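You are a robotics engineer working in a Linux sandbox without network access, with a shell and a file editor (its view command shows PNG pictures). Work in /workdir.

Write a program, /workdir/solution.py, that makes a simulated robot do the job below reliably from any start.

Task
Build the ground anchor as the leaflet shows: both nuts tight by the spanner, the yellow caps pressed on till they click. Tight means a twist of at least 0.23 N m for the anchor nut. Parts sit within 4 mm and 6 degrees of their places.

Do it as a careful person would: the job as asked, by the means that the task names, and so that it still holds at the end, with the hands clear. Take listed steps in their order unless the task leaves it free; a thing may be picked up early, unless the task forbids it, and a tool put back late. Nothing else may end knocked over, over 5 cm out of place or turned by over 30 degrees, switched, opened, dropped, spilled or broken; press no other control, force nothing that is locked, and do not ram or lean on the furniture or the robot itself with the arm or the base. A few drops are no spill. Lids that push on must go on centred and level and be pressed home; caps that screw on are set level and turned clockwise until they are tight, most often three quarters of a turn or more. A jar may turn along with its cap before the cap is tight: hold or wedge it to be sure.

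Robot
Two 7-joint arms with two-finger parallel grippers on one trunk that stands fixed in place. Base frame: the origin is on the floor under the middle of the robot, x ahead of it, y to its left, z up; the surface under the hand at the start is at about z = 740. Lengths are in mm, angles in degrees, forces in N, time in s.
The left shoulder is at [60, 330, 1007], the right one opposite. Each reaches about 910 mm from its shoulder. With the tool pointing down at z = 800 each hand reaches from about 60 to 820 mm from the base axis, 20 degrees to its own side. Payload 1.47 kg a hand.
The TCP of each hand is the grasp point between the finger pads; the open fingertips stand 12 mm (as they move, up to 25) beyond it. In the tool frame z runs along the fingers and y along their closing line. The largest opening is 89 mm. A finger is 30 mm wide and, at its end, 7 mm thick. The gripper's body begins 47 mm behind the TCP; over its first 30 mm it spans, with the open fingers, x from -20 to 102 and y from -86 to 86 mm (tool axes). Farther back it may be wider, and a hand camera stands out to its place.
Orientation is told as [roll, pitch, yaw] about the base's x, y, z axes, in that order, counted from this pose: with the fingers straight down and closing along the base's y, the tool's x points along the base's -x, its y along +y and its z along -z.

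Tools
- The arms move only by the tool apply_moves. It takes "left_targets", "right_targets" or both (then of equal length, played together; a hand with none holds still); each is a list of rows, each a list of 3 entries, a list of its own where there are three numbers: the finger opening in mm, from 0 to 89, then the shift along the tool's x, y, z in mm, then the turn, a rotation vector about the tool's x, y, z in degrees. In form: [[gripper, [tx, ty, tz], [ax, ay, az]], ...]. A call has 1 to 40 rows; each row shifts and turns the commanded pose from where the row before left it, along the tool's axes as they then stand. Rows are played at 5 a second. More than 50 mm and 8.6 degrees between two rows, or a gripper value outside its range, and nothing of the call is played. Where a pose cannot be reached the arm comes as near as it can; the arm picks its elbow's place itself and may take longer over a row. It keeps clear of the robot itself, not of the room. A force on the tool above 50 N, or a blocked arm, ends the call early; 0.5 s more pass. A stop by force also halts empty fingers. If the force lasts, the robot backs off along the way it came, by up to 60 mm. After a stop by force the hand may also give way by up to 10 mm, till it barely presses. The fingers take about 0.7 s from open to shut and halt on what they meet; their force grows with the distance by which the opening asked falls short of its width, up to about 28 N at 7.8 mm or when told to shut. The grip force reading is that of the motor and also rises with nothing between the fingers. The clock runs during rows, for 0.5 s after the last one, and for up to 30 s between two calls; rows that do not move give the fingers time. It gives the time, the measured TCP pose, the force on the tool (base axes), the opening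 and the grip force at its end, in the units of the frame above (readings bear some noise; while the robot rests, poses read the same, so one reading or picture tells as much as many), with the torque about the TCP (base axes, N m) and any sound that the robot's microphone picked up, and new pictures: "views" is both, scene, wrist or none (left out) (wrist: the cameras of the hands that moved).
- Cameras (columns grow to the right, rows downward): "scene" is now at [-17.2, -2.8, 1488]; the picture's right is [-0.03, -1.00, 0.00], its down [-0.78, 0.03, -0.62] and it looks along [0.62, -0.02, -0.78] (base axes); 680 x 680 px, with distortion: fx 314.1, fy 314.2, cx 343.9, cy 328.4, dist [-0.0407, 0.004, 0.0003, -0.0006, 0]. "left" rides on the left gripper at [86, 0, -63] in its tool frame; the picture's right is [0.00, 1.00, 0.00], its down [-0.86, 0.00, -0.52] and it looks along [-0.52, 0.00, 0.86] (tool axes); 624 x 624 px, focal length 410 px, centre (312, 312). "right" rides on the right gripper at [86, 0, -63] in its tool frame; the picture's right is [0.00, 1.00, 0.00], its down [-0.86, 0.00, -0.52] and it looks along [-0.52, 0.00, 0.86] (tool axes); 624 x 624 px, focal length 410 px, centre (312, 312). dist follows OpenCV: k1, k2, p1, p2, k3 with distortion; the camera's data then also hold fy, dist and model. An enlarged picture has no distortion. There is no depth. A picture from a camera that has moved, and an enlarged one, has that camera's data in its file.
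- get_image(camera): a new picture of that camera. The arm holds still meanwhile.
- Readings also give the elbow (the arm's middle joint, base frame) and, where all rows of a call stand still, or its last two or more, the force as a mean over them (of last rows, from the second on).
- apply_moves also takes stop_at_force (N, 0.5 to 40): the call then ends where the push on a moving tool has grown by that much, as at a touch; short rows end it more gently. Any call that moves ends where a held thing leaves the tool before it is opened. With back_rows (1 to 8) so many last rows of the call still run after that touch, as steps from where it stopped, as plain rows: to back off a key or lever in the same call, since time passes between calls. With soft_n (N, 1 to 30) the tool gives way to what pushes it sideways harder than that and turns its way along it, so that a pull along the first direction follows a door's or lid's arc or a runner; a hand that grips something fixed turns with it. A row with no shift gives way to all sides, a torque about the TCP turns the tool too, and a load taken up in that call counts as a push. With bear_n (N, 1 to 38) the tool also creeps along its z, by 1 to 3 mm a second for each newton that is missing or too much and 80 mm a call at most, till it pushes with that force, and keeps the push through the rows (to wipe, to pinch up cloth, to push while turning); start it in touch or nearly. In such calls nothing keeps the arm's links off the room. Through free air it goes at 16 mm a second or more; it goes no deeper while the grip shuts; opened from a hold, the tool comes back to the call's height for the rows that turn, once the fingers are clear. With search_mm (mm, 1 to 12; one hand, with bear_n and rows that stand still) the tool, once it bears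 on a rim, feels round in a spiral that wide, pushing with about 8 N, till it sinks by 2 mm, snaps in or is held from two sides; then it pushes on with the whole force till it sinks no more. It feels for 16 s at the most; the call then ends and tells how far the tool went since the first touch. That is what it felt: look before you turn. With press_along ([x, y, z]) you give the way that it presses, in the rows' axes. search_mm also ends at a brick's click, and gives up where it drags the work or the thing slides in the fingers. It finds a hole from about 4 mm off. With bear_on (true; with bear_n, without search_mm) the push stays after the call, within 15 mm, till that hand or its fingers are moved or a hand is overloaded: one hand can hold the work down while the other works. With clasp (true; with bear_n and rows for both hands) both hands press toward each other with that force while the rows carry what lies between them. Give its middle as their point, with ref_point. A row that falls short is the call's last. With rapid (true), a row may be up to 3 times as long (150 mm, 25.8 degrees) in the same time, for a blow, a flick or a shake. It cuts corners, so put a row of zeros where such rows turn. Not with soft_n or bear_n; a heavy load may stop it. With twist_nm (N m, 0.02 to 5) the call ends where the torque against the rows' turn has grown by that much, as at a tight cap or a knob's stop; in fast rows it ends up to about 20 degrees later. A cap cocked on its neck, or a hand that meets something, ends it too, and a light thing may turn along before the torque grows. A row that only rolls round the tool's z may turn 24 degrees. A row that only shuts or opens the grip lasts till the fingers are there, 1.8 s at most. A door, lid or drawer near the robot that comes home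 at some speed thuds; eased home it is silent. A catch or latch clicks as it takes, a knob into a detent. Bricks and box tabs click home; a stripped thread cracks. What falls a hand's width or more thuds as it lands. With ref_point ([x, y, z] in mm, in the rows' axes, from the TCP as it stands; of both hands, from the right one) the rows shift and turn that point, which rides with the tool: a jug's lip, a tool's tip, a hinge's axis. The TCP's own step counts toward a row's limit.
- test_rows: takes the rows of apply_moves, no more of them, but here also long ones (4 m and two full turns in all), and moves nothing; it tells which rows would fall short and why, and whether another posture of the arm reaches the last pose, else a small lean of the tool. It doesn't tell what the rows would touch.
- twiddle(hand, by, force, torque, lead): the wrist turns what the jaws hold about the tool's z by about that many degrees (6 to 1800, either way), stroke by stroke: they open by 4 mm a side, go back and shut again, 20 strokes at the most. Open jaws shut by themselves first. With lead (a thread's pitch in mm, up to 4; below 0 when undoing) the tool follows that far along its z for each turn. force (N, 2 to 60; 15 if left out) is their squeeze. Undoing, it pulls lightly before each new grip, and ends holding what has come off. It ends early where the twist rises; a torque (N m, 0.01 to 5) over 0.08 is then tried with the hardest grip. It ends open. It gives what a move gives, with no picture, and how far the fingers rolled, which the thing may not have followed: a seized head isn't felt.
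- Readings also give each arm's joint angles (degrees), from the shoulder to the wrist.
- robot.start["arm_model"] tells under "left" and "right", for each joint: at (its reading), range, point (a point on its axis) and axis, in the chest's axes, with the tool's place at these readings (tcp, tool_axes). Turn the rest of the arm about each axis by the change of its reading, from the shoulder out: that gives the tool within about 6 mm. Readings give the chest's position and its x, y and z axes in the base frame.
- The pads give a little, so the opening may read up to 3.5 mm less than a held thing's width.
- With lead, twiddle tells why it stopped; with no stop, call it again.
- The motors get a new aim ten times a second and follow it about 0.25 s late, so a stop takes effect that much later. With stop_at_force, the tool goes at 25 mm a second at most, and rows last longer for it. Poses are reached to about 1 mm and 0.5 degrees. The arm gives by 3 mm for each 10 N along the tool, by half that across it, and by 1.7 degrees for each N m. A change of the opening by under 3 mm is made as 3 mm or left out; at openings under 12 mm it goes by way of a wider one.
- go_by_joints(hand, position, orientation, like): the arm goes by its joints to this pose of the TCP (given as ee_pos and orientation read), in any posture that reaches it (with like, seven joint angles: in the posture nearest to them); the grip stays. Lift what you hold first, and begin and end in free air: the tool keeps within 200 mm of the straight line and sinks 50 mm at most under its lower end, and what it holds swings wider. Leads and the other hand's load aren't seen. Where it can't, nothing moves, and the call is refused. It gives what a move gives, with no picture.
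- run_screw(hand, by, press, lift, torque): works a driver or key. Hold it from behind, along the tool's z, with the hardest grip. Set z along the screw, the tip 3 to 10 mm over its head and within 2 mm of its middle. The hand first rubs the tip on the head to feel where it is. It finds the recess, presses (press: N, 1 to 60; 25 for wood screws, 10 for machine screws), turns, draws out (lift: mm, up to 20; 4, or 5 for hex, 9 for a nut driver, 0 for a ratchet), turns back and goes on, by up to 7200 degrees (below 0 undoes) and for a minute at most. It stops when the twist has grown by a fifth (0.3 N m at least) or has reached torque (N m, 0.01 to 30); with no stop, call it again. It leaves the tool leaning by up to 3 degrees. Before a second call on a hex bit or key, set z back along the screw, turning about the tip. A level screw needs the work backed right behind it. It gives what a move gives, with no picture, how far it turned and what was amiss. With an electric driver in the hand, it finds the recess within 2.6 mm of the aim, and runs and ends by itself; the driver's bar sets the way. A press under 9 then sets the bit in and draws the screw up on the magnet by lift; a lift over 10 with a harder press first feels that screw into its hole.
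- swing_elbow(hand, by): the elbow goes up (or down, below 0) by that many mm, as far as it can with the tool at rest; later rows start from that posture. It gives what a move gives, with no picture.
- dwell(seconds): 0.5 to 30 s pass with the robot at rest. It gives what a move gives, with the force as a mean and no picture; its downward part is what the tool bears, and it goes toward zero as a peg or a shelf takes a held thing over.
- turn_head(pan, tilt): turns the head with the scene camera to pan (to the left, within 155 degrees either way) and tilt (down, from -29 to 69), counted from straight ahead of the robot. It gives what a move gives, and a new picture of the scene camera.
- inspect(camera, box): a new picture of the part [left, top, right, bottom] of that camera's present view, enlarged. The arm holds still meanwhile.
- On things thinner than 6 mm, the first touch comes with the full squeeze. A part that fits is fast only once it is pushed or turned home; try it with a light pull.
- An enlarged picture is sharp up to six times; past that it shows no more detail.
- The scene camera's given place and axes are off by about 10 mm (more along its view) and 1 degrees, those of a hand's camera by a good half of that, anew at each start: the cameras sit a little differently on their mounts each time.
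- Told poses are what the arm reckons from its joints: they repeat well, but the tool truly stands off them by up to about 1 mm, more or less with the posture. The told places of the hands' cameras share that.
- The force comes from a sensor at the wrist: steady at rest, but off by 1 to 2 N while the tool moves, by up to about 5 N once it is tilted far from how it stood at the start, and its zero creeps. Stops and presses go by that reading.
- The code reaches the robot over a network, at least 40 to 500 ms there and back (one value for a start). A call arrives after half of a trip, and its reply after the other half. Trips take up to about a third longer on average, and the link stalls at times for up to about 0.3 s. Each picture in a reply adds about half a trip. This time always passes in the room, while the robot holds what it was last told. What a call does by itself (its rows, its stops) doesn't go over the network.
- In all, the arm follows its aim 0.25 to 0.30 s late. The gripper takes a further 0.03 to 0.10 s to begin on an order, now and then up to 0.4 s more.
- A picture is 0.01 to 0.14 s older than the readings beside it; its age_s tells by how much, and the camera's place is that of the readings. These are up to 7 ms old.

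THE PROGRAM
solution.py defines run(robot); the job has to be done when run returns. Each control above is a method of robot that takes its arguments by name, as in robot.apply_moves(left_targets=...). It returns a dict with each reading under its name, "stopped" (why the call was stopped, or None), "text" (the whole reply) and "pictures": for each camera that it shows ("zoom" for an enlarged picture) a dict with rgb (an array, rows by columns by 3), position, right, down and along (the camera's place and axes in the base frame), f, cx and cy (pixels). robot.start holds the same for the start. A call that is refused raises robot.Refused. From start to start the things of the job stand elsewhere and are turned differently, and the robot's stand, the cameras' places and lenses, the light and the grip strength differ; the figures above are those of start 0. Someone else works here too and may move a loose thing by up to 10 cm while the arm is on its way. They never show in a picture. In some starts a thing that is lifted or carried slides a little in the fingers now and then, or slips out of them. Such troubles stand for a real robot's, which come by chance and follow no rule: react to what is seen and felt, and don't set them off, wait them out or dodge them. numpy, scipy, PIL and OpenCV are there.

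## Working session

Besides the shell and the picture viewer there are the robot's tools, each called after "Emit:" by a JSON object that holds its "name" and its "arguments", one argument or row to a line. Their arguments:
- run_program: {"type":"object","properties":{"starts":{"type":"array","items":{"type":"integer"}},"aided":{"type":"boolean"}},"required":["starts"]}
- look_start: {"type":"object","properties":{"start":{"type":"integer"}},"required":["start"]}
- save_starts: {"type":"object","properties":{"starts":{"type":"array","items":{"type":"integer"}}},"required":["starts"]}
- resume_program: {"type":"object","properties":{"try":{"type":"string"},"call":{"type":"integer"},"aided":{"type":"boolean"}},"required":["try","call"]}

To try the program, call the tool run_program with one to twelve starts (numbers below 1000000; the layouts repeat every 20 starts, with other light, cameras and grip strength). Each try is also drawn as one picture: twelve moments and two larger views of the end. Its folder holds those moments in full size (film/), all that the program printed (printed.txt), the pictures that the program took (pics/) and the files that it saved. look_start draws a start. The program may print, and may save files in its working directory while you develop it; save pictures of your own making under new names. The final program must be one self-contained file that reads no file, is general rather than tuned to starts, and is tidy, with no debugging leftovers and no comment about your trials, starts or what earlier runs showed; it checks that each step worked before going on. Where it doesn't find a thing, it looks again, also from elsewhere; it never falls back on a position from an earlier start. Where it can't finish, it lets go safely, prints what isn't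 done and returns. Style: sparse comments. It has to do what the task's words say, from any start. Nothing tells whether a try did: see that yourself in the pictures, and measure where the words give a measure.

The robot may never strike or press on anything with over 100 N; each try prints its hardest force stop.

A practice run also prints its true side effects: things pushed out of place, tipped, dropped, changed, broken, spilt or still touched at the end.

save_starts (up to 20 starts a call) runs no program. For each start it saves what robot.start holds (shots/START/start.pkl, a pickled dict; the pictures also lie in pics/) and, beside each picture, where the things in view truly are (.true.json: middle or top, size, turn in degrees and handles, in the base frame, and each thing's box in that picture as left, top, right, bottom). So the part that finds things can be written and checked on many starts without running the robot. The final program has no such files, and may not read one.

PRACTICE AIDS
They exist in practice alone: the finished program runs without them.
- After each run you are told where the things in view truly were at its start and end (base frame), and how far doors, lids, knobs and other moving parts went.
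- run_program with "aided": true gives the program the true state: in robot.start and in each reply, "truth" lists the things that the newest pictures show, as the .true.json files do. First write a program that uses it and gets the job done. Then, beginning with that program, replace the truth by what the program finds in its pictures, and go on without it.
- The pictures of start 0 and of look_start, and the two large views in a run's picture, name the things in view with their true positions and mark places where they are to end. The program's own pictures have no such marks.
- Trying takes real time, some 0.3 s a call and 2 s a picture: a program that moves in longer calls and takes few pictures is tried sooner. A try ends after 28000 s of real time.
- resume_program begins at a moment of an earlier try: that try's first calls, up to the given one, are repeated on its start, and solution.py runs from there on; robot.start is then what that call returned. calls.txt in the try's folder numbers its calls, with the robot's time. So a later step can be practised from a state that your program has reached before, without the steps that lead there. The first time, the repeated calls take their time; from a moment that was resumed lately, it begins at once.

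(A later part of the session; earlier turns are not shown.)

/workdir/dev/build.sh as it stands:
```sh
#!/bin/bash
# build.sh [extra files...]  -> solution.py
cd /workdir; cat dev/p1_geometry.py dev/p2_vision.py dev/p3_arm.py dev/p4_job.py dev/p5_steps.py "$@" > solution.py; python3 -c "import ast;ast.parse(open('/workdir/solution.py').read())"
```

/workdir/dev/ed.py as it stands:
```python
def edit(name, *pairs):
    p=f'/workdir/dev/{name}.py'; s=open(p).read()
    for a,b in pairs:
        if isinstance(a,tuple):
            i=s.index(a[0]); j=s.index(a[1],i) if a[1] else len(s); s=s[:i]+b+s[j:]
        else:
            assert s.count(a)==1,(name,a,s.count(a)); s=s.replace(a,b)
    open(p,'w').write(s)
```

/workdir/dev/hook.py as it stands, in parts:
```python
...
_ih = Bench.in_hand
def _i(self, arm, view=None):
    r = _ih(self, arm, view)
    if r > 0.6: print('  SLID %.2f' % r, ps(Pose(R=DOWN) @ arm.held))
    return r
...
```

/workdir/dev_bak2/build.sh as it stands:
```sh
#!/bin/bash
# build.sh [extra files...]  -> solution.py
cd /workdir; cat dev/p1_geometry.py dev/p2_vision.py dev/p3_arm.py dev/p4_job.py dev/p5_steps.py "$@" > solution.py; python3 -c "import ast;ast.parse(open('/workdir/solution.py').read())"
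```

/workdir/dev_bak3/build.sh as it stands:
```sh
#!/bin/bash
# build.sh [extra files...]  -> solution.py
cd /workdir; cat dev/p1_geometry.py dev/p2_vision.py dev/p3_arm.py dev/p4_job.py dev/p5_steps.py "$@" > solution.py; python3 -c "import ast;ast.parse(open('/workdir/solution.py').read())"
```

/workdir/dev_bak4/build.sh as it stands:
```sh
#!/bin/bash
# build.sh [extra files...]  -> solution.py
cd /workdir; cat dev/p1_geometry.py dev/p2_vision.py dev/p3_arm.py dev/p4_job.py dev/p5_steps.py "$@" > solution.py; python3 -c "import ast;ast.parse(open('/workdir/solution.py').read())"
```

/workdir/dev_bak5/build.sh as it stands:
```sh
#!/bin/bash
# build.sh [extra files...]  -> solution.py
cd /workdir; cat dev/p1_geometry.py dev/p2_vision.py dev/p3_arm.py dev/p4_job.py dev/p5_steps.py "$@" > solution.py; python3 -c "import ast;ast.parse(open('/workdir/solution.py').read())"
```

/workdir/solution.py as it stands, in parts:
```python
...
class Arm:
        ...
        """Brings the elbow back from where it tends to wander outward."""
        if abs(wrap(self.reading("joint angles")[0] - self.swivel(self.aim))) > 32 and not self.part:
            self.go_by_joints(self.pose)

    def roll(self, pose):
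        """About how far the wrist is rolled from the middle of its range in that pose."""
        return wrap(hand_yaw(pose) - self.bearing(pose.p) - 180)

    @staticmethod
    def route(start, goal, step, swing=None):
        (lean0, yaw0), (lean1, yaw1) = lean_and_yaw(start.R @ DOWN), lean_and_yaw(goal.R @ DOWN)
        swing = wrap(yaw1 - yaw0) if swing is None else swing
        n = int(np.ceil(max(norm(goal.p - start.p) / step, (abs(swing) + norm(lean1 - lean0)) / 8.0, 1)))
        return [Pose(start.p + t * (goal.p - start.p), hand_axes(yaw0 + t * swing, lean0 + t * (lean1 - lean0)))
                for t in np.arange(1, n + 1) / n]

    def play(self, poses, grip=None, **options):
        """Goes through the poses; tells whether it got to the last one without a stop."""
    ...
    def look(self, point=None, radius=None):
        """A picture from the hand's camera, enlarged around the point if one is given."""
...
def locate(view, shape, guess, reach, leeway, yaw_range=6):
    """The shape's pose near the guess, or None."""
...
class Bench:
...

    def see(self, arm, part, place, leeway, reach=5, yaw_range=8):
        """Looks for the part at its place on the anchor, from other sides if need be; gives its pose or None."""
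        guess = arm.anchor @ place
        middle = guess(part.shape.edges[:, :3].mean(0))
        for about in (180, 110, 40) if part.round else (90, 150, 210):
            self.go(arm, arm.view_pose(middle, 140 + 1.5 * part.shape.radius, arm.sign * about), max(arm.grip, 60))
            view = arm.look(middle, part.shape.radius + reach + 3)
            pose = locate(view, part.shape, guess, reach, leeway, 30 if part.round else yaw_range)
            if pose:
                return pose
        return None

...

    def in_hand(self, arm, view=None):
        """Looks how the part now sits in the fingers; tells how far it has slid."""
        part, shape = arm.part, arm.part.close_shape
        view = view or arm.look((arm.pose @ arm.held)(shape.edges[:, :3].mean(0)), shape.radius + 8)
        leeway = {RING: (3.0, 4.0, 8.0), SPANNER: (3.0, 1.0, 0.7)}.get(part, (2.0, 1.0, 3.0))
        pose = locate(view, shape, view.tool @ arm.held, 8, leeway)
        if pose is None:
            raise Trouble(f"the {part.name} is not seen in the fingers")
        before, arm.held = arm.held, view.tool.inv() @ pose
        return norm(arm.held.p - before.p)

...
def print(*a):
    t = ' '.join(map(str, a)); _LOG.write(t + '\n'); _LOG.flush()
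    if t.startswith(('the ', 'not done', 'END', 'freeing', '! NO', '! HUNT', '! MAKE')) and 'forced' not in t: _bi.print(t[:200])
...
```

```bash
cd /workdir; awk '/^STEP 7/,/^STEP 8/' runs/036_start50/log.txt | cut -c1-200
```

```text
STEP 7.0 the right nut tightened call 206 t 668.1 real 757 cpu 20
  #207 t670.5 l apply p[372.1 -11.7 856.6] o[-0.2 0.0 -140.7] F[-0.2 -0.3 -0.2] T[0.04 -0.03 -0.02] w14.3/25.3 E[136 277 1290] J[19 9 29 127 -6 45 91]
    v66 nut [445.40 -1.53 823.39 | 0.0 0.0 y6.2] sup 0.89 col True tool [-63.16 38.69 -33.04 | 0.3 -0.0 y146.9]
  SIGHT nut [0.12 0.01 0.02 | 0.0 0.0 y-0.0]
  #209 t672.5 l apply p[352.9 -27.1 856.1] o[-0.2 0.0 -159.4] F[-0.1 -0.4 -0.6] T[0.06 -0.01 -0.03] w14.3/25.4 E[135 275 1290] J[19 9 32 128 -7 46 76]
    v67 spanner [419.23 -4.24 839.15 | -0.0 0.1 y21.3] sup 0.82 col True tool [-70.15 2.05 -16.84 | 0.3 -0.1 y-179.3]
  #211 t674.0 l apply p[353.0 -27.0 852.5] o[-0.2 0.0 -159.3] F[-0.2 -0.3 -0.3] T[0.04 -0.04 -0.03] w14.3/25.7 E[137 274 1289] J[19 9 32 128 -7 45 76]
  #212 t675.6 l apply p[352.8 -27.0 840.8] o[-0.2 0.0 -159.3] F[-0.3 -0.4 -0.2] T[0.07 -0.05 -0.02] w14.3/25.8 E[143 271 1287] J[20 11 31 128 -8 43 77]
    v68 spanner [419.14 -4.13 823.90 | -0.2 0.1 y21.4] sup 0.85 col True tool [-70.16 2.09 -16.82 | 0.4 -0.1 y-179.3]
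  #214 t677.7 l apply p[357.3 -26.2 840.7] o[-0.7 0.1 -159.3] F[-0.3 -0.5 -0.4] T[0.07 -0.05 -0.02] w14.3/25.7 E[147 270 1285] J[20 11 31 127 -9 44 78]
  #215 t680.9 l apply p[374.9 -24.7 840.9] o[-0.7 0.1 -159.7] F[-0.1 0.2 -0.4] T[0.08 -0.05 0.02] w14.3/25.1 E[156 269 1282] J[19 13 30 125 -10 45 76]
  #216 t682.2 l apply p[373.4 -21.7 840.3] o[-0.6 -0.1 -161.9] F[-0.8 0.3 -0.6] T[0.06 -0.05 0.04] w14.3/25.9 E[154 270 1283] J[19 13 30 126 -9 44 73]
  #217 t683.6 l apply p[373.2 -18.6 840.4] o[-0.4 0.1 -164.5] F[-0.8 0.8 0.2] T[0.04 -0.06 0.14] w14.3/25.4 E[151 272 1284] J[18 12 31 127 -9 44 70]
  #218 t685.0 l apply p[372.3 -15.4 840.7] o[-0.5 0.1 -167.1] F[0.3 0.2 -1.1] T[-0.12 0.06 0.12] w14.3/25.9 E[150 273 1285] J[18 12 31 127 -9 44 68]
  #219 t686.4 l apply p[371.9 -12.2 840.7] o[-0.5 0.0 -169.7] F[-0.1 -0.4 -1.6] T[0.04 -0.01 0.11] w14.3/26.4 E[148 275 1286] J[17 11 31 128 -9 44 64]
  #220 t687.8 l apply p[371.3 -9.1 840.6] o[-0.4 0.0 -172.0] F[-1.4 -0.3 0.7] T[0.08 -0.09 0.19] w14.3/25.5 E[146 276 1287] J[16 11 32 128 -8 43 62]
  #221 t689.2 l apply p[371.0 -5.7 840.5] o[-0.4 0.0 -174.6] F[-0.6 -1.7 0.3] T[0.08 -0.05 0.15] w14.3/26.3 E[144 277 1288] J[16 10 32 129 -8 43 59]
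  #222 t690.5 l apply p[370.9 -2.3 840.7] o[-0.4 -0.1 -177.3] F[0.3 -1.8 -1.9] T[0.04 -0.02 0.2] w14.3/25.7 E[142 279 1289] J[15 10 32 130 -8 43 55]
  #223 t691.9 l apply p[370.8 0.4 840.6] o[-0.4 -0.1 -179.4] F[0.4 -2.0 0.3] T[0.01 0.01 0.27] w14.3/26.3 E[140 280 1289] J[15 9 32 130 -8 43 53]
  #224 t693.2 l apply p[371.3 3.6 840.6] o[-0.3 -0.1 178.0] F[1.5 -3.5 -2.1] T[0.07 -0.01 0.17] w14.3/25.9 E[139 281 1290] J[14 9 32 131 -7 42 50]
  #225 t694.6 l apply p[371.5 6.8 840.8] o[-0.3 -0.2 175.4] F[-1.4 -1.9 -1.5] T[0.03 -0.02 0.34] w14.3/25.5 E[137 282 1290] J[14 8 33 131 -7 42 46]
  #226 t696.1 l apply p[371.5 6.2 840.9] o[-0.5 0.0 176.0] F[-0.1 1.0 -0.1] T[0.11 -0.07 0.11] w14.3/25.6 E[137 282 1290] J[14 8 32 131 -7 43 48]
  #227 t697.5 l apply p[371.5 4.9 840.8] o[-0.6 0.1 176.9] F[0.0 0.1 -0.1] T[0.06 -0.05 0.01] w14.3/25.5 E[138 281 1290] J[14 9 32 131 -8 43 49]
    v69 spanner [441.45 -0.53 824.30 | 0.1 -0.2 y-2.2] sup 0.77 col True tool [-70.14 1.83 -16.49 | 0.5 0.2 y-179.1]
  #229 t700.2 l apply p[355.6 9.7 840.8] o[-0.6 0.1 176.8] F[-0.2 -0.3 -0.2] T[0.05 -0.03 -0.02] w14.3/25.9 E[124 284 1294] J[14 6 33 134 -6 42 48]
  #230 t701.4 l apply p[355.8 9.7 856.8] o[-0.6 0.0 176.9] F[-0.2 -0.3 -0.3] T[0.05 -0.03 -0.02] w14.3/25.7 E[114 287 1297] J[14 4 33 133 -4 44 47]
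STEP 8.0 the spanner put back call 230 t 701.4 real 818 cpu 20
```

```bash
cd /workdir; dev/build.sh; python3 - <<'E'
import ast,re,collections
src=open('solution.py').read(); t=ast.parse(src)
print('lines',src.count('\n'),'long',[i+1 for i,l in enumerate(src.split('\n')) if len(l)>120], 'trailing',[i+1 for i,l in enumerate(src.split('\n')) if l!=l.rstrip()])
loads=collections.Counter(); stores=collections.defaultdict(list)
for n in ast.walk(t):
    if isinstance(n,ast.Name):
        if isinstance(n.ctx,ast.Load): loads[n.id]+=1
        else: stores[n.id].append(n.lineno)
    elif isinstance(n,ast.Attribute):
        if isinstance(n.ctx,ast.Load): loads[n.attr]+=1
        else: stores[n.attr].append(n.lineno)
    elif isinstance(n,(ast.FunctionDef,ast.ClassDef)): stores[n.name].append(n.lineno)
    elif isinstance(n,(ast.Import,ast.ImportFrom)):
        for a in n.names: stores[a.asname or a.name].append(n.lineno)
print('never read:',{k:v for k,v in stores.items() if not loads[k] and not k.startswith('__')})
# unused args / locals per function
for f in ast.walk(t):
    if isinstance(f,ast.FunctionDef):
        used={n.id for n in ast.walk(f) if isinstance(n,ast.Name) and isinstance(n.ctx,ast.Load)}
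        st={n.id for n in ast.walk(f) if isinstance(n,ast.Name) and isinstance(n.ctx,ast.Store)}|{a.arg for a in f.args.args}
        u=st-used-{'_','self'}
        if u: print(f.name,f.lineno,u)
# defaults never overridden
calls=collections.defaultdict(list)
for n in ast.walk(t):
    if isinstance(n,ast.Call):
        nm=n.func.id if isinstance(n.func,ast.Name) else getattr(n.func,'attr',None); calls[nm].append(n)
for c in [t]+[c for c in t.body if isinstance(c,ast.ClassDef)]:
    for f in c.body:
        if isinstance(f,ast.FunctionDef) and f.args.defaults:
            nm=c.name if f.name=='__init__' else f.name
            args=[a.arg for a in f.args.args if a.arg!='self']
            for k,a in list(enumerate(args))[-len(f.args.defaults):]:
                if not any(len(x.args)>k or any(isinstance(y,ast.Starred) for y in x.args) or any(kw.arg in (a,None) for kw in x.keywords) for x in calls[nm]): print('default never overridden',nm,a)
E
grep -n '#' solution.py | grep -v '^[0-9]*:# ---' ; grep -n 'print(\|open(\|imwrite\|truth' solution.py
```

```text
lines 1610 long [] trailing []
never read: {'_': [312, 900, 379, 622, 936, 1214, 1330, 1369, 1435, 1454, 1481, 1548, 1609, 1609, 1496, 1585, 1092, 1118, 1118, 637, 375, 375]}
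tighten 1477 {'again'}
default never overridden see reach
default never overridden see yaw_range
default never overridden in_hand view
18:NEAR_LIMIT = 245.0  # a raised hand nearer than this throws the elbow out
25:# The anchor's frame lies in the middle of the plate's four rivet heads, x toward the studs.
31:FAR_LIMIT = BOARD_BOX[1] + 42  # the leaflet stands behind the board
729:                shift, twist = step.p.round(1), vector_of(step.R).round(1)  # the robot rounds rows
898:    if part is SPANNER and abs(pose.R[2, 1]) > 0.7:  # on edge it is taken by its faces
988:    # ---- the anchor
1075:    # ---- finding and taking parts
1158:        else:  # what is stood on end falls toward the hand
1336:    # ---- bringing parts to the anchor
1418:            # a clamp that has fallen may have knocked the ring out of its groove
1441:    # ---- nuts
1568:    # ---- caps
1323:                    print(f"{name}: {trouble}")
1334:                print(f"freeing the {arm.side} hand: {trouble}")
1610:        print(f"not done: {name}")
```

```bash
cd /workdir; cat > /tmp/e.py <<'E'
exec(open('/workdir/dev/ed.py').read())
edit('p4_job',
('def see(self, arm, part, place, leeway, reach=5, yaw_range=8):','def see(self, arm, part, place, leeway):'),
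('''            view = arm.look(middle, part.shape.radius + reach + 3)
            pose = locate(view, part.shape, guess, reach, leeway, 30 if part.round else yaw_range)
''','''            view = arm.look(middle, part.shape.radius + 8)
            pose = locate(view, part.shape, guess, 5, leeway, 30 if part.round else 8)
'''),
('    def in_hand(self, arm, view=None):','    @staticmethod\n    def in_hand(arm):'),
('view = view or arm.look((arm.pose @ arm.held)','view = arm.look((arm.pose @ arm.held)'))
E
python3 /tmp/e.py
python3 - <<'E'
s=open('/workdir/dev/hook.py').read()
s=s.replace("def _i(self, arm, view=None):\n    r = _ih(self, arm, view)","def _i(self, arm):\n    r = _ih(arm)")
open('/workdir/dev/hook.py','w').write(s)
E
dev/build.sh; grep -n 'in_hand\|self.see(' solution.py; python3 -c "
import importlib.util as u; s=u.spec_from_file_location('s','/workdir/solution.py'); m=u.module_from_spec(s); s.loader.exec_module(m); print('import ok')"; tail -15 solution.py; md5sum solution.py; cp solution.py dev/final_candidate_1.py; rm -rf __pycache__; df -h /workdir | tail -1
```

```text
1259:    def in_hand(arm):
1283:            self.in_hand(arm)
1369:        self.in_hand(arm)
1374:            if self.in_hand(arm) < 0.4:
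1399:        pose = self.see(arm, part, place, (3.0, 3.0, 4.0))
1446:        nut = again and self.see(arm, NUT, place.raised(4), (2.0, 6.0, 3.0))
1461:                nut = self.see(arm, NUT, place.raised(max(above - 3, 0)), (2.0, 4.0, 1.0))
1525:            self.in_hand(arm)
1528:                self.in_hand(arm)
1575:        cap = again and self.see(arm, CAP, place, (2.0, 2.0, 4.0))
import ok
        self.built(CAP, place)


def run(robot):
    job = Job(robot)
    try:
        job.build()
    finally:
        for arm in (job.left, job.right):
            if arm.part:
                job.clear(arm)
            with suppress(Trouble):
                job.park(arm)
    for name, _, _ in job.steps:
        print(f"not done: {name}")
e6af9bc375a6faa2ce7123ec13df755a  solution.py
/dev/vda        252G   16G   66G  20% /
```

Emit:
{"name": "run_program", "arguments": {
  "starts": [100,101,102,103,104,105,106,107,108,109]
}}

```text
start 100: the program ran to its end; ended at 828 s after 309 calls; force stops 0; side effects: none; picture: runs/037_start100/film.png
truly, at the start (base frame, mm): anchor ring middle [471.0, 238.0, 763.0], turned 157.0 degrees; ring clamp middle [335.0, 220.0, 758.0], turned -158.0 degrees; thick washer middle [480.0, -95.0, 760.0], turned -90.0 degrees; thick washer middle [480.0, -165.0, 760.0], turned -90.0 degrees; anchor nut middle [410.0, -95.0, 761.0], turned -90.0 degrees; nut cap middle [327.0, -89.0, 759.0], turned -117.0 degrees; anchor nut middle [410.0, -165.0, 761.0], turned -90.0 degrees; nut cap middle [348.0, -148.0, 759.0], turned -13.0 degrees; anchor slab middle [412.0, 70.0, 789.0], turned -90.0 degrees; fitting spanner middle [280.0, 39.0, 764.0], turned -90.0 degrees; ground anchor board middle [390.0, 70.0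, 752.0], turned -90.0 degrees; anchor leaflet middle [677.0, 176.0, 873.0], turned -85.0 degrees
truly, at the end (base frame, mm): anchor ring middle [394.0, 71.0, 799.0], turned -91.0 degrees; ring clamp middle [436.0, 71.0, 805.0], turned -90.0 degrees; thick washer middle [446.0, 93.0, 813.0], turned -163.0 degrees; thick washer middle [445.0, 49.0, 813.0], turned -166.0 degrees; anchor nut middle [446.0, 49.0, 819.0], turned -164.0 degrees; nut cap middle [446.0, 93.0, 824.0], turned -103.0 degrees; anchor nut middle [446.0, 93.0, 819.0], turned -164.0 degrees; nut cap middle [446.0, 49.0, 824.0], turned 45.0 degrees

start 101: the program ran to its end; ended at 926 s after 347 calls; force stops 0; side effects: none; picture: runs/037_start101/film.png
truly, at the start (base frame, mm): anchor ring middle [507.0, 201.0, 761.0], turned 170.0 degrees; ring clamp middle [376.0, 186.0, 758.0], turned 55.0 degrees; thick washer middle [530.0, -145.0, 760.0], turned -90.0 degrees; thick washer middle [530.0, -215.0, 760.0], turned -90.0 degrees; anchor nut middle [460.0, -145.0, 761.0], turned -90.0 degrees; nut cap middle [415.0, -142.0, 759.0], turned 130.0 degrees; anchor nut middle [460.0, -215.0, 761.0], turned -90.0 degrees; nut cap middle [389.0, -194.0, 759.0], turned -78.0 degrees; anchor slab middle [462.0, 20.0, 789.0], turned -90.0 degrees; fitting spanner middle [330.0, -11.0, 764.0], turned -90.0 degrees; ground anchor board middle [440.0, 20.0, 752.0], turned -90.0 degrees
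truly, at the end (base frame, mm): anchor ring middle [444.0, 21.0, 799.0], turned -90.0 degrees; ring clamp middle [486.0, 21.0, 805.0], turned -90.0 degrees; thick washer middle [496.0, 42.0, 813.0], turned -164.0 degrees; thick washer middle [496.0, -2.0, 813.0], turned -158.0 degrees; anchor nut middle [496.0, 43.0, 819.0], turned -105.0 degrees; nut cap middle [496.0, 43.0, 824.0], turned -170.0 degrees; anchor nut middle [495.0, -1.0, 819.0], turned -165.0 degrees; nut cap middle [495.0, -1.0, 824.0], turned -4.0 degrees
the left nut tightened: the spanner slipped out of the fingers

start 102: the program ran to its end; ended at 867 s after 300 calls; force stops 0; side effects: none; picture: runs/037_start102/film.png
truly, at the start (base frame, mm): anchor ring middle [457.0, 196.0, 763.0], turned -162.0 degrees; ring clamp middle [355.0, 230.0, 758.0], turned -90.0 degrees; thick washer middle [480.0, -145.0, 760.0], turned -90.0 degrees; thick washer middle [480.0, -215.0, 760.0], turned -90.0 degrees; anchor nut middle [410.0, -145.0, 761.0], turned -90.0 degrees; nut cap middle [340.0, -145.0, 759.0], turned -90.0 degrees; anchor nut middle [410.0, -215.0, 761.0], turned -90.0 degrees; nut cap middle [340.0, -215.0, 759.0], turned -90.0 degrees; anchor slab middle [412.0, 20.0, 789.0], turned -90.0 degrees; ground anchor board middle [390.0, 20.0, 752.0], turned -90.0 degrees; fitting spanner middle [280.0, -11.0, 764.0], turned -90.0 degrees; anchor leaflet middle [712.0, 26.0, 873.0], turned -98.0 degrees
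truly, at the end (base frame, mm): anchor ring middle [395.0, 21.0, 799.0], turned -90.0 degrees; ring clamp middle [436.0, 20.0, 805.0], turned -90.0 degrees; thick washer middle [445.0, 43.0, 813.0], turned -166.0 degrees; thick washer middle [446.0, -1.0, 813.0], turned -166.0 degrees; anchor nut middle [445.0, -1.0, 819.0], turned -110.0 degrees; nut cap middle [445.0, -1.0, 824.0], turned -30.0 degrees; anchor nut middle [445.0, 43.0, 819.0], turned -162.0 degrees; nut cap middle [445.0, 43.0, 824.0], turned -30.0 degrees

start 103: the program ran to its end; ended at 903 s after 357 calls; force stops 0; side effects: none; picture: runs/037_start103/film.png
truly, at the start (base frame, mm): anchor ring middle [462.0, 196.0, 763.0], turned 131.0 degrees; ring clamp middle [325.0, 150.0, 758.0], turned -16.0 degrees; thick washer middle [480.0, -195.0, 760.0], turned -90.0 degrees; thick washer middle [480.0, -265.0, 760.0], turned -90.0 degrees; anchor nut middle [410.0, -195.0, 761.0], turned -90.0 degrees; nut cap middle [369.0, -199.0, 759.0], turned -105.0 degrees; anchor nut middle [410.0, -265.0, 761.0], turned -90.0 degrees; nut cap middle [340.0, -265.0, 759.0], turned -90.0 degrees; anchor slab middle [413.0, -30.0, 789.0], turned -90.0 degrees; ground anchor board middle [390.0, -30.0, 752.0], turned -90.0 degrees; fitting spanner middle [280.0, -61.0, 764.0], turned -90.0 degrees; anchor leaflet middle [705.0, 62.0, 873.0], turned -82.0 degrees
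truly, at the end (base frame, mm): anchor ring middle [395.0, -30.0, 799.0], turned -91.0 degrees; ring clamp middle [436.0, -30.0, 805.0], turned -90.0 degrees; thick washer middle [446.0, -8.0, 813.0], turned -158.0 degrees; thick washer middle [446.0, -51.0, 813.0], turned -167.0 degrees; anchor nut middle [446.0, -51.0, 819.0], turned -103.0 degrees; nut cap middle [446.0, -51.0, 824.0], turned -45.0 degrees; anchor nut middle [446.0, -7.0, 819.0], turned -43.0 degrees; nut cap middle [446.0, -7.0, 824.0], turned -42.0 degrees
the ring laid in its groove: the ring is not seen in the fingers

start 104: the program ran to its end; ended at 1160 s after 447 calls; force stops 0; side effects: none; picture: runs/037_start104/film.png
truly, at the start (base frame, mm): anchor ring middle [464.0, 280.0, 765.0], turned -90.0 degrees; ring clamp middle [366.0, 264.0, 758.0], turned 131.0 degrees; thick washer middle [480.0, -95.0, 760.0], turned -90.0 degrees; thick washer middle [480.0, -165.0, 760.0], turned -90.0 degrees; anchor nut middle [410.0, -95.0, 761.0], turned -90.0 degrees; nut cap middle [355.0, -65.0, 759.0], turned -151.0 degrees; anchor nut middle [410.0, -165.0, 761.0], turned -90.0 degrees; nut cap middle [366.0, -166.0, 759.0], turned 46.0 degrees; anchor slab middle [412.0, 70.0, 789.0], turned -90.0 degrees; ground anchor board middle [390.0, 70.0, 752.0], turned -90.0 degrees; fitting spanner middle [280.0, 39.0, 764.0], turned -90.0 degrees; anchor leaflet middle [696.0, 137.0, 873.0], turned -100.0 degrees
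truly, at the end (base frame, mm): anchor ring middle [394.0, 71.0, 799.0], turned -90.0 degrees; ring clamp middle [435.0, 71.0, 805.0], turned -90.0 degrees; thick washer middle [446.0, 93.0, 813.0], turned -158.0 degrees; thick washer middle [445.0, 49.0, 813.0], turned -167.0 degrees; anchor nut middle [445.0, 49.0, 819.0], turned -166.0 degrees; nut cap middle [445.0, 93.0, 824.0], turned -106.0 degrees; anchor nut middle [445.0, 93.0, 819.0], turned -42.0 degrees; nut cap middle [445.0, 49.0, 824.0], turned 105.0 degrees
the clamp put on: the clamp slipped out of the fingers
the right nut tightened: the spanner slipped out of the fingers
the spanner put back: the spanner slipped out of the fingers

start 105: the program ran to its end; ended at 898 s after 307 calls; force stops 0; side effects: none; picture: runs/037_start105/film.png
truly, at the start (base frame, mm): anchor ring middle [514.0, 230.0, 765.0], turned -90.0 degrees; ring clamp middle [405.0, 230.0, 758.0], turned -90.0 degrees; thick washer middle [530.0, -145.0, 760.0], turned -90.0 degrees; thick washer middle [530.0, -215.0, 760.0], turned -90.0 degrees; anchor nut middle [460.0, -145.0, 761.0], turned -90.0 degrees; nut cap middle [373.0, -171.0, 759.0], turned 171.0 degrees; anchor nut middle [460.0, -215.0, 761.0], turned -90.0 degrees; nut cap middle [390.0, -215.0, 759.0], turned -90.0 degrees; anchor slab middle [462.0, 20.0, 789.0], turned -90.0 degrees; ground anchor board middle [440.0, 20.0, 752.0], turned -90.0 degrees; fitting spanner middle [330.0, -11.0, 764.0], turned -90.0 degrees; anchor leaflet middle [738.0, 141.0, 873.0], turned -95.0 degrees
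truly, at the end (base frame, mm): anchor ring middle [444.0, 21.0, 799.0], turned -91.0 degrees; ring clamp middle [486.0, 21.0, 805.0], turned -90.0 degrees; thick washer middle [495.0, 43.0, 813.0], turned -166.0 degrees; thick washer middle [495.0, -1.0, 813.0], turned -159.0 degrees; anchor nut middle [496.0, -1.0, 819.0], turned -108.0 degrees; nut cap middle [496.0, -1.0, 824.0], turned -130.0 degrees; anchor nut middle [496.0, 43.0, 819.0], turned -162.0 degrees; nut cap middle [496.0, 43.0, 824.0], turned -30.0 degrees

start 106: the program ran to its end; ended at 816 s after 305 calls; force stops 0; side effects: none; picture: runs/037_start106/film.png
truly, at the start (base frame, mm): anchor ring middle [488.0, 260.0, 761.0], turned 94.0 degrees; ring clamp middle [357.0, 203.0, 758.0], turned 144.0 degrees; thick washer middle [480.0, -145.0, 760.0], turned -90.0 degrees; thick washer middle [480.0, -215.0, 760.0], turned -90.0 degrees; anchor nut middle [410.0, -145.0, 761.0], turned -90.0 degrees; nut cap middle [340.0, -145.0, 759.0], turned -90.0 degrees; anchor nut middle [410.0, -215.0, 761.0], turned -90.0 degrees; nut cap middle [328.0, -193.0, 759.0], turned 12.0 degrees; anchor slab middle [412.0, 20.0, 789.0], turned -90.0 degrees; anchor leaflet middle [673.0, 89.0, 873.0], turned -91.0 degrees; ground anchor board middle [390.0, 20.0, 752.0], turned -90.0 degrees; fitting spanner middle [280.0, -11.0, 764.0], turned -90.0 degrees
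truly, at the end (base frame, mm): anchor ring middle [395.0, 20.0, 799.0], turned -90.0 degrees; ring clamp middle [436.0, 22.0, 805.0], turned -90.0 degrees; thick washer middle [445.0, 44.0, 813.0], turned -165.0 degrees; thick washer middle [446.0, -1.0, 813.0], turned -165.0 degrees; anchor nut middle [445.0, -1.0, 819.0], turned -103.0 degrees; nut cap middle [445.0, 43.0, 824.0], turned -30.0 degrees; anchor nut middle [445.0, 43.0, 819.0], turned -166.0 degrees; nut cap middle [445.0, -1.0, 824.0], turned 72.0 degrees

start 107: the program ran to its end; ended at 803 s after 301 calls; force stops 0; side effects: none; picture: runs/037_start107/film.png
truly, at the start (base frame, mm): anchor ring middle [475.0, 178.0, 761.0], turned -175.0 degrees; ring clamp middle [364.0, 256.0, 758.0], turned -84.0 degrees; thick washer middle [480.0, -145.0, 760.0], turned -90.0 degrees; thick washer middle [480.0, -215.0, 760.0], turned -90.0 degrees; anchor nut middle [410.0, -145.0, 761.0], turned -90.0 degrees; nut cap middle [351.0, -163.0, 759.0], turned -55.0 degrees; anchor nut middle [410.0, -215.0, 761.0], turned -90.0 degrees; nut cap middle [340.0, -215.0, 759.0], turned -90.0 degrees; anchor slab middle [412.0, 20.0, 789.0], turned -90.0 degrees; ground anchor board middle [390.0, 20.0, 752.0], turned -90.0 degrees; fitting spanner middle [280.0, -11.0, 764.0], turned -90.0 degrees; anchor leaflet middle [714.0, 42.0, 873.0], turned -88.0 degrees
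truly, at the end (base frame, mm): anchor ring middle [394.0, 20.0, 799.0], turned -90.0 degrees; ring clamp middle [436.0, 20.0, 805.0], turned -90.0 degrees; thick washer middle [446.0, 43.0, 813.0], turned -163.0 degrees; thick washer middle [446.0, -1.0, 813.0], turned -165.0 degrees; anchor nut middle [445.0, -1.0, 819.0], turned -107.0 degrees; nut cap middle [445.0, -1.0, 824.0], turned 4.0 degrees; anchor nut middle [445.0, 43.0, 819.0], turned -161.0 degrees; nut cap middle [445.0, 43.0, 824.0], turned -31.0 degrees

start 108: the program ran to its end; ended at 865 s after 307 calls; force stops 0; side effects: none; picture: runs/037_start108/film.png
truly, at the start (base frame, mm): anchor ring middle [484.0, 231.0, 765.0], turned 51.0 degrees; ring clamp middle [346.0, 175.0, 758.0], turned -146.0 degrees; thick washer middle [480.0, -145.0, 760.0], turned -90.0 degrees; thick washer middle [480.0, -215.0, 760.0], turned -90.0 degrees; anchor nut middle [410.0, -145.0, 761.0], turned -90.0 degrees; nut cap middle [341.0, -124.0, 759.0], turned 113.0 degrees; anchor nut middle [410.0, -215.0, 761.0], turned -90.0 degrees; nut cap middle [340.0, -215.0, 759.0], turned -90.0 degrees; anchor slab middle [412.0, 20.0, 789.0], turned -90.0 degrees; ground anchor board middle [390.0, 20.0, 752.0], turned -90.0 degrees; fitting spanner middle [280.0, -11.0, 764.0], turned -90.0 degrees; anchor leaflet middle [696.0, -36.0, 873.0], turned -90.0 degrees
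truly, at the end (base frame, mm): anchor ring middle [394.0, 21.0, 799.0], turned -90.0 degrees; ring clamp middle [436.0, 21.0, 805.0], turned -90.0 degrees; thick washer middle [446.0, 43.0, 813.0], turned -167.0 degrees; thick washer middle [445.0, -1.0, 813.0], turned -163.0 degrees; anchor nut middle [446.0, -1.0, 819.0], turned -106.0 degrees; nut cap middle [446.0, 43.0, 824.0], turned 172.0 degrees; anchor nut middle [446.0, 43.0, 819.0], turned -44.0 degrees; nut cap middle [446.0, -1.0, 824.0], turned -30.0 degrees

start 109: the program ran to its end; ended at 993 s after 390 calls; force stops 0; side effects: none; picture: runs/037_start109/film.png
truly, at the start (base frame, mm): anchor ring middle [488.0, 208.0, 763.0], turned -114.0 degrees; ring clamp middle [320.0, 207.0, 758.0], turned -174.0 degrees; thick washer middle [480.0, -145.0, 760.0], turned -90.0 degrees; thick washer middle [480.0, -215.0, 760.0], turned -90.0 degrees; anchor nut middle [410.0, -145.0, 761.0], turned -90.0 degrees; nut cap middle [354.0, -132.0, 759.0], turned -143.0 degrees; anchor nut middle [410.0, -215.0, 761.0], turned -90.0 degrees; nut cap middle [356.0, -203.0, 759.0], turned -155.0 degrees; anchor slab middle [413.0, 20.0, 789.0], turned -90.0 degrees; ground anchor board middle [390.0, 20.0, 752.0], turned -90.0 degrees; fitting spanner middle [280.0, -11.0, 764.0], turned -90.0 degrees; anchor leaflet middle [715.0, -1.0, 873.0], turned -95.0 degrees
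truly, at the end (base frame, mm): anchor ring middle [394.0, 20.0, 799.0], turned -90.0 degrees; ring clamp middle [436.0, 22.0, 805.0], turned -90.0 degrees; thick washer middle [445.0, 43.0, 813.0], turned -162.0 degrees; thick washer middle [445.0, -1.0, 813.0], turned -166.0 degrees; anchor nut middle [445.0, 43.0, 819.0], turned -102.0 degrees; nut cap middle [445.0, 43.0, 824.0], turned -83.0 degrees; anchor nut middle [445.0, -1.0, 819.0], turned -165.0 degrees; nut cap middle [445.0, -1.0, 824.0], turned -95.0 degrees
the ring laid in its groove: the ring is not seen in the fingers
the spanner put back: the spanner slipped out of the fingers
```

Emit:
{"name": "run_program", "arguments": {
  "starts": [110,111,112,113,114,115,116,117,118,119]
}}

```text
start 110: the program ran to its end; ended at 794 s after 315 calls; force stops 0; side effects: none; picture: runs/038_start110/film.png
truly, at the start (base frame, mm): anchor ring middle [453.0, 195.0, 763.0], turned -83.0 degrees; ring clamp middle [353.0, 156.0, 758.0], turned 178.0 degrees; thick washer middle [480.0, -145.0, 760.0], turned -90.0 degrees; thick washer middle [480.0, -215.0, 760.0], turned -90.0 degrees; anchor nut middle [410.0, -145.0, 761.0], turned -90.0 degrees; nut cap middle [331.0, -167.0, 759.0], turned 32.0 degrees; anchor nut middle [410.0, -215.0, 761.0], turned -90.0 degrees; nut cap middle [340.0, -215.0, 759.0], turned -90.0 degrees; anchor slab middle [413.0, 20.0, 789.0], turned -90.0 degrees; ground anchor board middle [390.0, 20.0, 752.0], turned -90.0 degrees; anchor leaflet middle [706.0, 72.0, 873.0], turned -89.0 degrees; fitting spanner middle [280.0, -11.0, 764.0], turned -90.0 degrees
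truly, at the end (base frame, mm): anchor ring middle [394.0, 20.0, 799.0], turned -90.0 degrees; ring clamp middle [436.0, 21.0, 805.0], turned -90.0 degrees; thick washer middle [445.0, 42.0, 813.0], turned -166.0 degrees; thick washer middle [445.0, -1.0, 813.0], turned -163.0 degrees; anchor nut middle [446.0, -1.0, 819.0], turned -107.0 degrees; nut cap middle [446.0, 43.0, 824.0], turned 134.0 degrees; anchor nut middle [446.0, 43.0, 819.0], turned -168.0 degrees; nut cap middle [446.0, -1.0, 824.0], turned -42.0 degrees

start 111: the program ran to its end; ended at 809 s after 307 calls; force stops 0; side effects: none; picture: runs/038_start111/film.png
truly, at the start (base frame, mm): anchor ring middle [567.0, 261.0, 761.0], turned 166.0 degrees; ring clamp middle [434.0, 264.0, 758.0], turned 20.0 degrees; thick washer middle [580.0, -95.0, 760.0], turned -90.0 degrees; thick washer middle [580.0, -165.0, 760.0], turned -90.0 degrees; anchor nut middle [510.0, -95.0, 761.0], turned -90.0 degrees; nut cap middle [451.0, -110.0, 759.0], turned -54.0 degrees; anchor nut middle [510.0, -165.0, 761.0], turned -90.0 degrees; nut cap middle [440.0, -165.0, 759.0], turned -90.0 degrees; fitting spanner middle [380.0, 39.0, 764.0], turned -90.0 degrees; anchor slab middle [512.0, 70.0, 789.0], turned -90.0 degrees; ground anchor board middle [490.0, 70.0, 752.0], turned -90.0 degrees; anchor leaflet middle [802.0, 20.0, 873.0], turned -89.0 degrees
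truly, at the end (base frame, mm): anchor ring middle [495.0, 71.0, 799.0], turned -90.0 degrees; ring clamp middle [537.0, 71.0, 805.0], turned -90.0 degrees; thick washer middle [545.0, 93.0, 813.0], turned -165.0 degrees; thick washer middle [545.0, 49.0, 813.0], turned -164.0 degrees; anchor nut middle [545.0, 49.0, 819.0], turned -106.0 degrees; nut cap middle [545.0, 93.0, 824.0], turned 6.0 degrees; anchor nut middle [545.0, 93.0, 819.0], turned -163.0 degrees; nut cap middle [545.0, 49.0, 824.0], turned -30.0 degrees

start 112: the program ran to its end; ended at 1185 s after 413 calls; force stops 0; side effects: none; picture: runs/038_start112/film.png
truly, at the start (base frame, mm): anchor ring middle [561.0, 233.0, 765.0], turned -17.0 degrees; ring clamp middle [438.0, 173.0, 758.0], turned 73.0 degrees; thick washer middle [580.0, -145.0, 760.0], turned -90.0 degrees; thick washer middle [580.0, -215.0, 760.0], turned -90.0 degrees; anchor nut middle [510.0, -145.0, 761.0], turned -90.0 degrees; nut cap middle [440.0, -145.0, 759.0], turned -90.0 degrees; anchor nut middle [510.0, -215.0, 761.0], turned -90.0 degrees; nut cap middle [440.0, -215.0, 759.0], turned -90.0 degrees; anchor slab middle [512.0, 20.0, 789.0], turned -90.0 degrees; fitting spanner middle [380.0, -11.0, 764.0], turned -90.0 degrees; ground anchor board middle [490.0, 20.0, 752.0], turned -90.0 degrees; anchor leaflet middle [807.0, 1.0, 873.0], turned -102.0 degrees
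truly, at the end (base frame, mm): anchor ring middle [494.0, 21.0, 799.0], turned -91.0 degrees; ring clamp middle [536.0, 21.0, 805.0], turned -90.0 degrees; thick washer middle [546.0, 43.0, 813.0], turned -157.0 degrees; thick washer middle [546.0, -1.0, 813.0], turned -159.0 degrees; anchor nut middle [546.0, -1.0, 819.0], turned -108.0 degrees; nut cap middle [546.0, 43.0, 824.0], turned -23.0 degrees; anchor nut middle [546.0, 43.0, 819.0], turned -166.0 degrees; nut cap middle [546.0, -1.0, 824.0], turned -15.0 degrees
the clamp put on: the clamp slipped out of the fingers
the spanner put back: the spanner slipped out of the fingers

start 113: the program ran to its end; ended at 858 s after 314 calls; force stops 0; side effects: none; picture: runs/038_start113/film.png
truly, at the start (base frame, mm): anchor ring middle [445.0, 194.0, 761.0], turned -102.0 degrees; ring clamp middle [355.0, 230.0, 758.0], turned -90.0 degrees; thick washer middle [480.0, -145.0, 760.0], turned -90.0 degrees; thick washer middle [480.0, -215.0, 760.0], turned -90.0 degrees; anchor nut middle [410.0, -145.0, 761.0], turned -90.0 degrees; nut cap middle [364.0, -154.0, 759.0], turned -54.0 degrees; anchor nut middle [410.0, -215.0, 761.0], turned -90.0 degrees; nut cap middle [340.0, -215.0, 759.0], turned -90.0 degrees; anchor slab middle [413.0, 20.0, 789.0], turned -90.0 degrees; ground anchor board middle [390.0, 20.0, 752.0], turned -90.0 degrees; anchor leaflet middle [706.0, 88.0, 873.0], turned -93.0 degrees; fitting spanner middle [280.0, -11.0, 764.0], turned -90.0 degrees
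truly, at the end (base frame, mm): anchor ring middle [394.0, 21.0, 799.0], turned -90.0 degrees; ring clamp middle [436.0, 20.0, 805.0], turned -90.0 degrees; thick washer middle [445.0, 43.0, 813.0], turned -166.0 degrees; thick washer middle [446.0, -1.0, 813.0], turned -166.0 degrees; anchor nut middle [445.0, -1.0, 819.0], turned -107.0 degrees; nut cap middle [445.0, 43.0, 824.0], turned -48.0 degrees; anchor nut middle [445.0, 43.0, 819.0], turned -42.0 degrees; nut cap middle [445.0, -1.0, 824.0], turned -15.0 degrees

start 114: the program ran to its end; ended at 803 s after 308 calls; force stops 0; side effects: none; picture: runs/038_start114/film.png
truly, at the start (base frame, mm): anchor ring middle [488.0, 255.0, 761.0], turned -173.0 degrees; ring clamp middle [345.0, 254.0, 758.0], turned 76.0 degrees; thick washer middle [480.0, -95.0, 760.0], turned -90.0 degrees; thick washer middle [480.0, -165.0, 760.0], turned -90.0 degrees; anchor nut middle [410.0, -95.0, 761.0], turned -90.0 degrees; nut cap middle [345.0, -62.0, 759.0], turned 118.0 degrees; anchor nut middle [410.0, -165.0, 761.0], turned -90.0 degrees; nut cap middle [364.0, -174.0, 759.0], turned 150.0 degrees; anchor slab middle [412.0, 70.0, 789.0], turned -90.0 degrees; ground anchor board middle [390.0, 70.0, 752.0], turned -90.0 degrees; fitting spanner middle [280.0, 39.0, 764.0], turned -90.0 degrees; anchor leaflet middle [698.0, 116.0, 873.0], turned -99.0 degrees
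truly, at the end (base frame, mm): anchor ring middle [393.0, 71.0, 799.0], turned -90.0 degrees; ring clamp middle [436.0, 71.0, 805.0], turned -90.0 degrees; thick washer middle [445.0, 93.0, 813.0], turned -161.0 degrees; thick washer middle [445.0, 49.0, 813.0], turned -158.0 degrees; anchor nut middle [445.0, 93.0, 819.0], turned -163.0 degrees; nut cap middle [445.0, 93.0, 824.0], turned 169.0 degrees; anchor nut middle [445.0, 49.0, 819.0], turned -165.0 degrees; nut cap middle [445.0, 49.0, 824.0], turned -150.0 degrees

start 115: the program ran to its end; ended at 1213 s after 439 calls; force stops 0; side effects: none; picture: runs/038_start115/film.png
truly, at the start (base frame, mm): anchor ring middle [569.0, 139.0, 765.0], turned 54.0 degrees; ring clamp middle [442.0, 68.0, 758.0], turned 99.0 degrees; thick washer middle [580.0, -245.0, 760.0], turned -90.0 degrees; thick washer middle [580.0, -315.0, 760.0], turned -90.0 degrees; anchor nut middle [510.0, -245.0, 761.0], turned -90.0 degrees; nut cap middle [422.0, -233.0, 759.0], turned 95.0 degrees; anchor nut middle [510.0, -315.0, 761.0], turned -90.0 degrees; nut cap middle [440.0, -315.0, 759.0], turned -90.0 degrees; fitting spanner middle [381.0, -111.0, 764.0], turned -90.0 degrees; anchor slab middle [513.0, -80.0, 789.0], turned -90.0 degrees; ground anchor board middle [490.0, -80.0, 752.0], turned -90.0 degrees
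truly, at the end (base frame, mm): anchor ring middle [495.0, -80.0, 799.0], turned -90.0 degrees; ring clamp middle [537.0, -79.0, 805.0], turned -90.0 degrees; thick washer middle [546.0, -57.0, 813.0], turned -159.0 degrees; thick washer middle [546.0, -101.0, 813.0], turned -166.0 degrees; anchor nut middle [546.0, -101.0, 819.0], turned -106.0 degrees; nut cap middle [546.0, -57.0, 824.0], turned 170.0 degrees; anchor nut middle [546.0, -57.0, 819.0], turned -163.0 degrees; nut cap middle [546.0, -101.0, 824.0], turned 0.0 degrees
the clamp put on: the clamp slipped out of the fingers

start 116: the program ran to its end; ended at 1080 s after 427 calls; force stops 0; side effects: none; picture: runs/038_start116/film.png
truly, at the start (base frame, mm): anchor ring middle [564.0, 180.0, 765.0], turned -90.0 degrees; ring clamp middle [455.0, 180.0, 758.0], turned -90.0 degrees; thick washer middle [580.0, -195.0, 760.0], turned -90.0 degrees; thick washer middle [580.0, -265.0, 760.0], turned -90.0 degrees; anchor nut middle [510.0, -195.0, 761.0], turned -90.0 degrees; nut cap middle [440.0, -195.0, 759.0], turned -90.0 degrees; anchor nut middle [510.0, -265.0, 761.0], turned -90.0 degrees; nut cap middle [456.0, -256.0, 759.0], turned -52.0 degrees; anchor slab middle [513.0, -30.0, 789.0], turned -90.0 degrees; ground anchor board middle [490.0, -30.0, 752.0], turned -90.0 degrees; fitting spanner middle [380.0, -61.0, 764.0], turned -90.0 degrees; anchor leaflet middle [790.0, -95.0, 873.0], turned -86.0 degrees
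truly, at the end (base frame, mm): anchor ring middle [495.0, -31.0, 799.0], turned -90.0 degrees; ring clamp middle [537.0, -30.0, 805.0], turned -90.0 degrees; thick washer middle [546.0, -7.0, 813.0], turned -164.0 degrees; thick washer middle [546.0, -51.0, 813.0], turned -166.0 degrees; anchor nut middle [546.0, -7.0, 819.0], turned -104.0 degrees; nut cap middle [546.0, -51.0, 824.0], turned -15.0 degrees; nut cap middle [546.0, -7.0, 824.0], turned 23.0 degrees
the left nut tightened: the spanner slipped out of the fingers
the left nut tightened: the spanner slipped out of the fingers
the right nut tightened: the spanner slipped out of the fingers

start 117: the program ran to its end; ended at 912 s after 314 calls; force stops 0; side effects: none; picture: runs/038_start117/film.png
truly, at the start (base frame, mm): anchor ring middle [454.0, 212.0, 765.0], turned -80.0 degrees; ring clamp middle [343.0, 193.0, 758.0], turned 104.0 degrees; thick washer middle [480.0, -145.0, 760.0], turned -90.0 degrees; thick washer middle [480.0, -215.0, 760.0], turned -90.0 degrees; anchor nut middle [410.0, -145.0, 761.0], turned -90.0 degrees; nut cap middle [368.0, -148.0, 759.0], turned -11.0 degrees; anchor nut middle [410.0, -215.0, 761.0], turned -90.0 degrees; nut cap middle [340.0, -215.0, 759.0], turned -90.0 degrees; anchor slab middle [412.0, 20.0, 789.0], turned -90.0 degrees; ground anchor board middle [390.0, 20.0, 752.0], turned -90.0 degrees; fitting spanner middle [280.0, -11.0, 764.0], turned -90.0 degrees; anchor leaflet middle [682.0, 14.0, 873.0], turned -88.0 degrees
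truly, at the end (base frame, mm): anchor ring middle [395.0, 20.0, 799.0], turned -90.0 degrees; ring clamp middle [436.0, 20.0, 805.0], turned -90.0 degrees; thick washer middle [446.0, 43.0, 813.0], turned -164.0 degrees; thick washer middle [446.0, -1.0, 813.0], turned -165.0 degrees; anchor nut middle [445.0, -1.0, 819.0], turned -107.0 degrees; nut cap middle [446.0, 43.0, 824.0], turned 48.0 degrees; anchor nut middle [446.0, 43.0, 819.0], turned -47.0 degrees; nut cap middle [445.0, -1.0, 824.0], turned -30.0 degrees

start 118: the program ran to its end; ended at 816 s after 300 calls; force stops 0; side effects: none; picture: runs/038_start118/film.png
truly, at the start (base frame, mm): anchor ring middle [468.0, 256.0, 764.0], turned 146.0 degrees; ring clamp middle [355.0, 230.0, 758.0], turned -90.0 degrees; thick washer middle [480.0, -145.0, 760.0], turned -90.0 degrees; thick washer middle [480.0, -215.0, 760.0], turned -90.0 degrees; anchor nut middle [410.0, -145.0, 761.0], turned -90.0 degrees; nut cap middle [324.0, -159.0, 759.0], turned -166.0 degrees; anchor nut middle [410.0, -215.0, 761.0], turned -90.0 degrees; nut cap middle [340.0, -215.0, 759.0], turned -90.0 degrees; anchor slab middle [412.0, 20.0, 789.0], turned -90.0 degrees; ground anchor board middle [390.0, 20.0, 752.0], turned -90.0 degrees; anchor leaflet middle [700.0, 35.0, 873.0], turned -97.0 degrees; fitting spanner middle [280.0, -11.0, 764.0], turned -90.0 degrees
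truly, at the end (base frame, mm): anchor ring middle [394.0, 20.0, 799.0], turned -90.0 degrees; ring clamp middle [436.0, 20.0, 805.0], turned -90.0 degrees; thick washer middle [445.0, 43.0, 813.0], turned -167.0 degrees; thick washer middle [445.0, -1.0, 813.0], turned -164.0 degrees; anchor nut middle [445.0, -1.0, 819.0], turned -110.0 degrees; nut cap middle [445.0, -1.0, 824.0], turned -107.0 degrees; anchor nut middle [445.0, 43.0, 819.0], turned -44.0 degrees; nut cap middle [445.0, 43.0, 824.0], turned -31.0 degrees

start 119: the program ran to its end; ended at 855 s after 309 calls; force stops 0; side effects: none; picture: runs/038_start119/film.png
truly, at the start (base frame, mm): anchor ring middle [564.0, 230.0, 765.0], turned -90.0 degrees; ring clamp middle [460.0, 251.0, 758.0], turned 129.0 degrees; thick washer middle [580.0, -145.0, 760.0], turned -90.0 degrees; thick washer middle [580.0, -215.0, 760.0], turned -90.0 degrees; anchor nut middle [510.0, -145.0, 761.0], turned -90.0 degrees; nut cap middle [440.0, -145.0, 759.0], turned -90.0 degrees; anchor nut middle [510.0, -215.0, 761.0], turned -90.0 degrees; nut cap middle [472.0, -224.0, 759.0], turned -95.0 degrees; anchor slab middle [512.0, 20.0, 789.0], turned -90.0 degrees; fitting spanner middle [380.0, -11.0, 764.0], turned -90.0 degrees; ground anchor board middle [490.0, 20.0, 752.0], turned -90.0 degrees; anchor leaflet middle [773.0, -38.0, 873.0], turned -85.0 degrees
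truly, at the end (base frame, mm): anchor ring middle [494.0, 21.0, 799.0], turned -91.0 degrees; ring clamp middle [536.0, 22.0, 805.0], turned -90.0 degrees; thick washer middle [545.0, 43.0, 813.0], turned -166.0 degrees; thick washer middle [546.0, -1.0, 813.0], turned 179.0 degrees; anchor nut middle [546.0, -1.0, 819.0], turned -106.0 degrees; nut cap middle [546.0, -1.0, 824.0], turned -30.0 degrees; nut cap middle [546.0, 43.0, 824.0], turned -50.0 degrees
```

```bash
cd /workdir; ls runs/037_start104 runs/037_start104/film; ls runs/037_start104/pics | tail -5; head -c 1500 runs/037_start104/calls.txt; echo; tail -5 runs/037_start104/calls.txt | cut -c1-300
```

```text
runs/037_start104:
calls.txt
film
film.png
pics
printed.txt
solution.py

runs/037_start104/film:
00_0s.png
01_42s.png
02_66s.png
03_106s.png
04_143s.png
05_208s.png
06_259s.png
07_408s.png
08_583s.png
09_851s.png
10_1000s.png
11_1160s.png
477_zoom.png
479_zoom.json
479_zoom.png
495_zoom.json
495_zoom.png
1 2.0 s go_by_joints
2 7.8 s apply_moves
3 11.9 s apply_moves
4 12.1 s get_image
5 14.0 s apply_moves
6 14.2 s inspect
7 16.6 s apply_moves
8 18.1 s go_by_joints
9 18.2 s inspect
10 21.5 s apply_moves
11 21.6 s inspect
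12 24.3 s apply_moves
13 24.5 s inspect
14 27.7 s apply_moves
15 27.9 s inspect
16 30.9 s apply_moves
17 31.1 s inspect
18 35.2 s apply_moves
19 35.3 s inspect
20 39.0 s apply_moves
21 39.2 s inspect
22 42.3 s apply_moves
23 42.5 s inspect
24 48.4 s apply_moves
25 49.8 s go_by_joints
26 50.0 s inspect
27 53.6 s apply_moves
28 53.9 s inspect
29 55.2 s apply_moves
30 56.9 s apply_moves
31 60.0 s apply_moves
32 61.0 s apply_moves
33 64.4 s apply_moves
34 64.5 s inspect
35 66.0 s apply_moves
36 66.2 s inspect
37 75.0 s apply_moves
38 78.9 s apply_moves
39 80.9 s apply_moves
40 82.4 s apply_moves
41 84.5 s apply_moves
42 84.7 s inspect
43 88.3 s apply_moves
44 88.4 s inspect
45 93.7 s apply_moves
46 94.0 s inspect
47 95.2 s apply_moves
48 96.8 s apply_moves
49 99.1 s apply_moves
50 100.2 s apply_moves
51 101.5 s apply_moves
52 103.0 s apply_moves
53 106.4 s apply_moves
54 106.6 s inspect
55 108.7 s apply_moves
56 108.8 s inspect
57 111.9 s apply_moves
58 112.0 s inspect
59 115.0 s apply_moves
60 115.2 s inspect
61 118.7 s apply_moves
62 118.8 s inspect
63 123.4 s apply_moves
64 123.5 s inspect
65 128.1 s apply_moves
66 128.3 s inspect
67 131.9 s apply_moves
68 133.6 s go_by_joints
69 133.8 s inspect
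70 143.0 s apply_moves
71 143.2 s inspect
72 144.4 s apply_moves
73
443 1151.7 s apply_moves
444 1151.9 s inspect
445 1153.2 s apply_moves
446 1158.0 s apply_moves
447 1159.7 s go_by_joints
```

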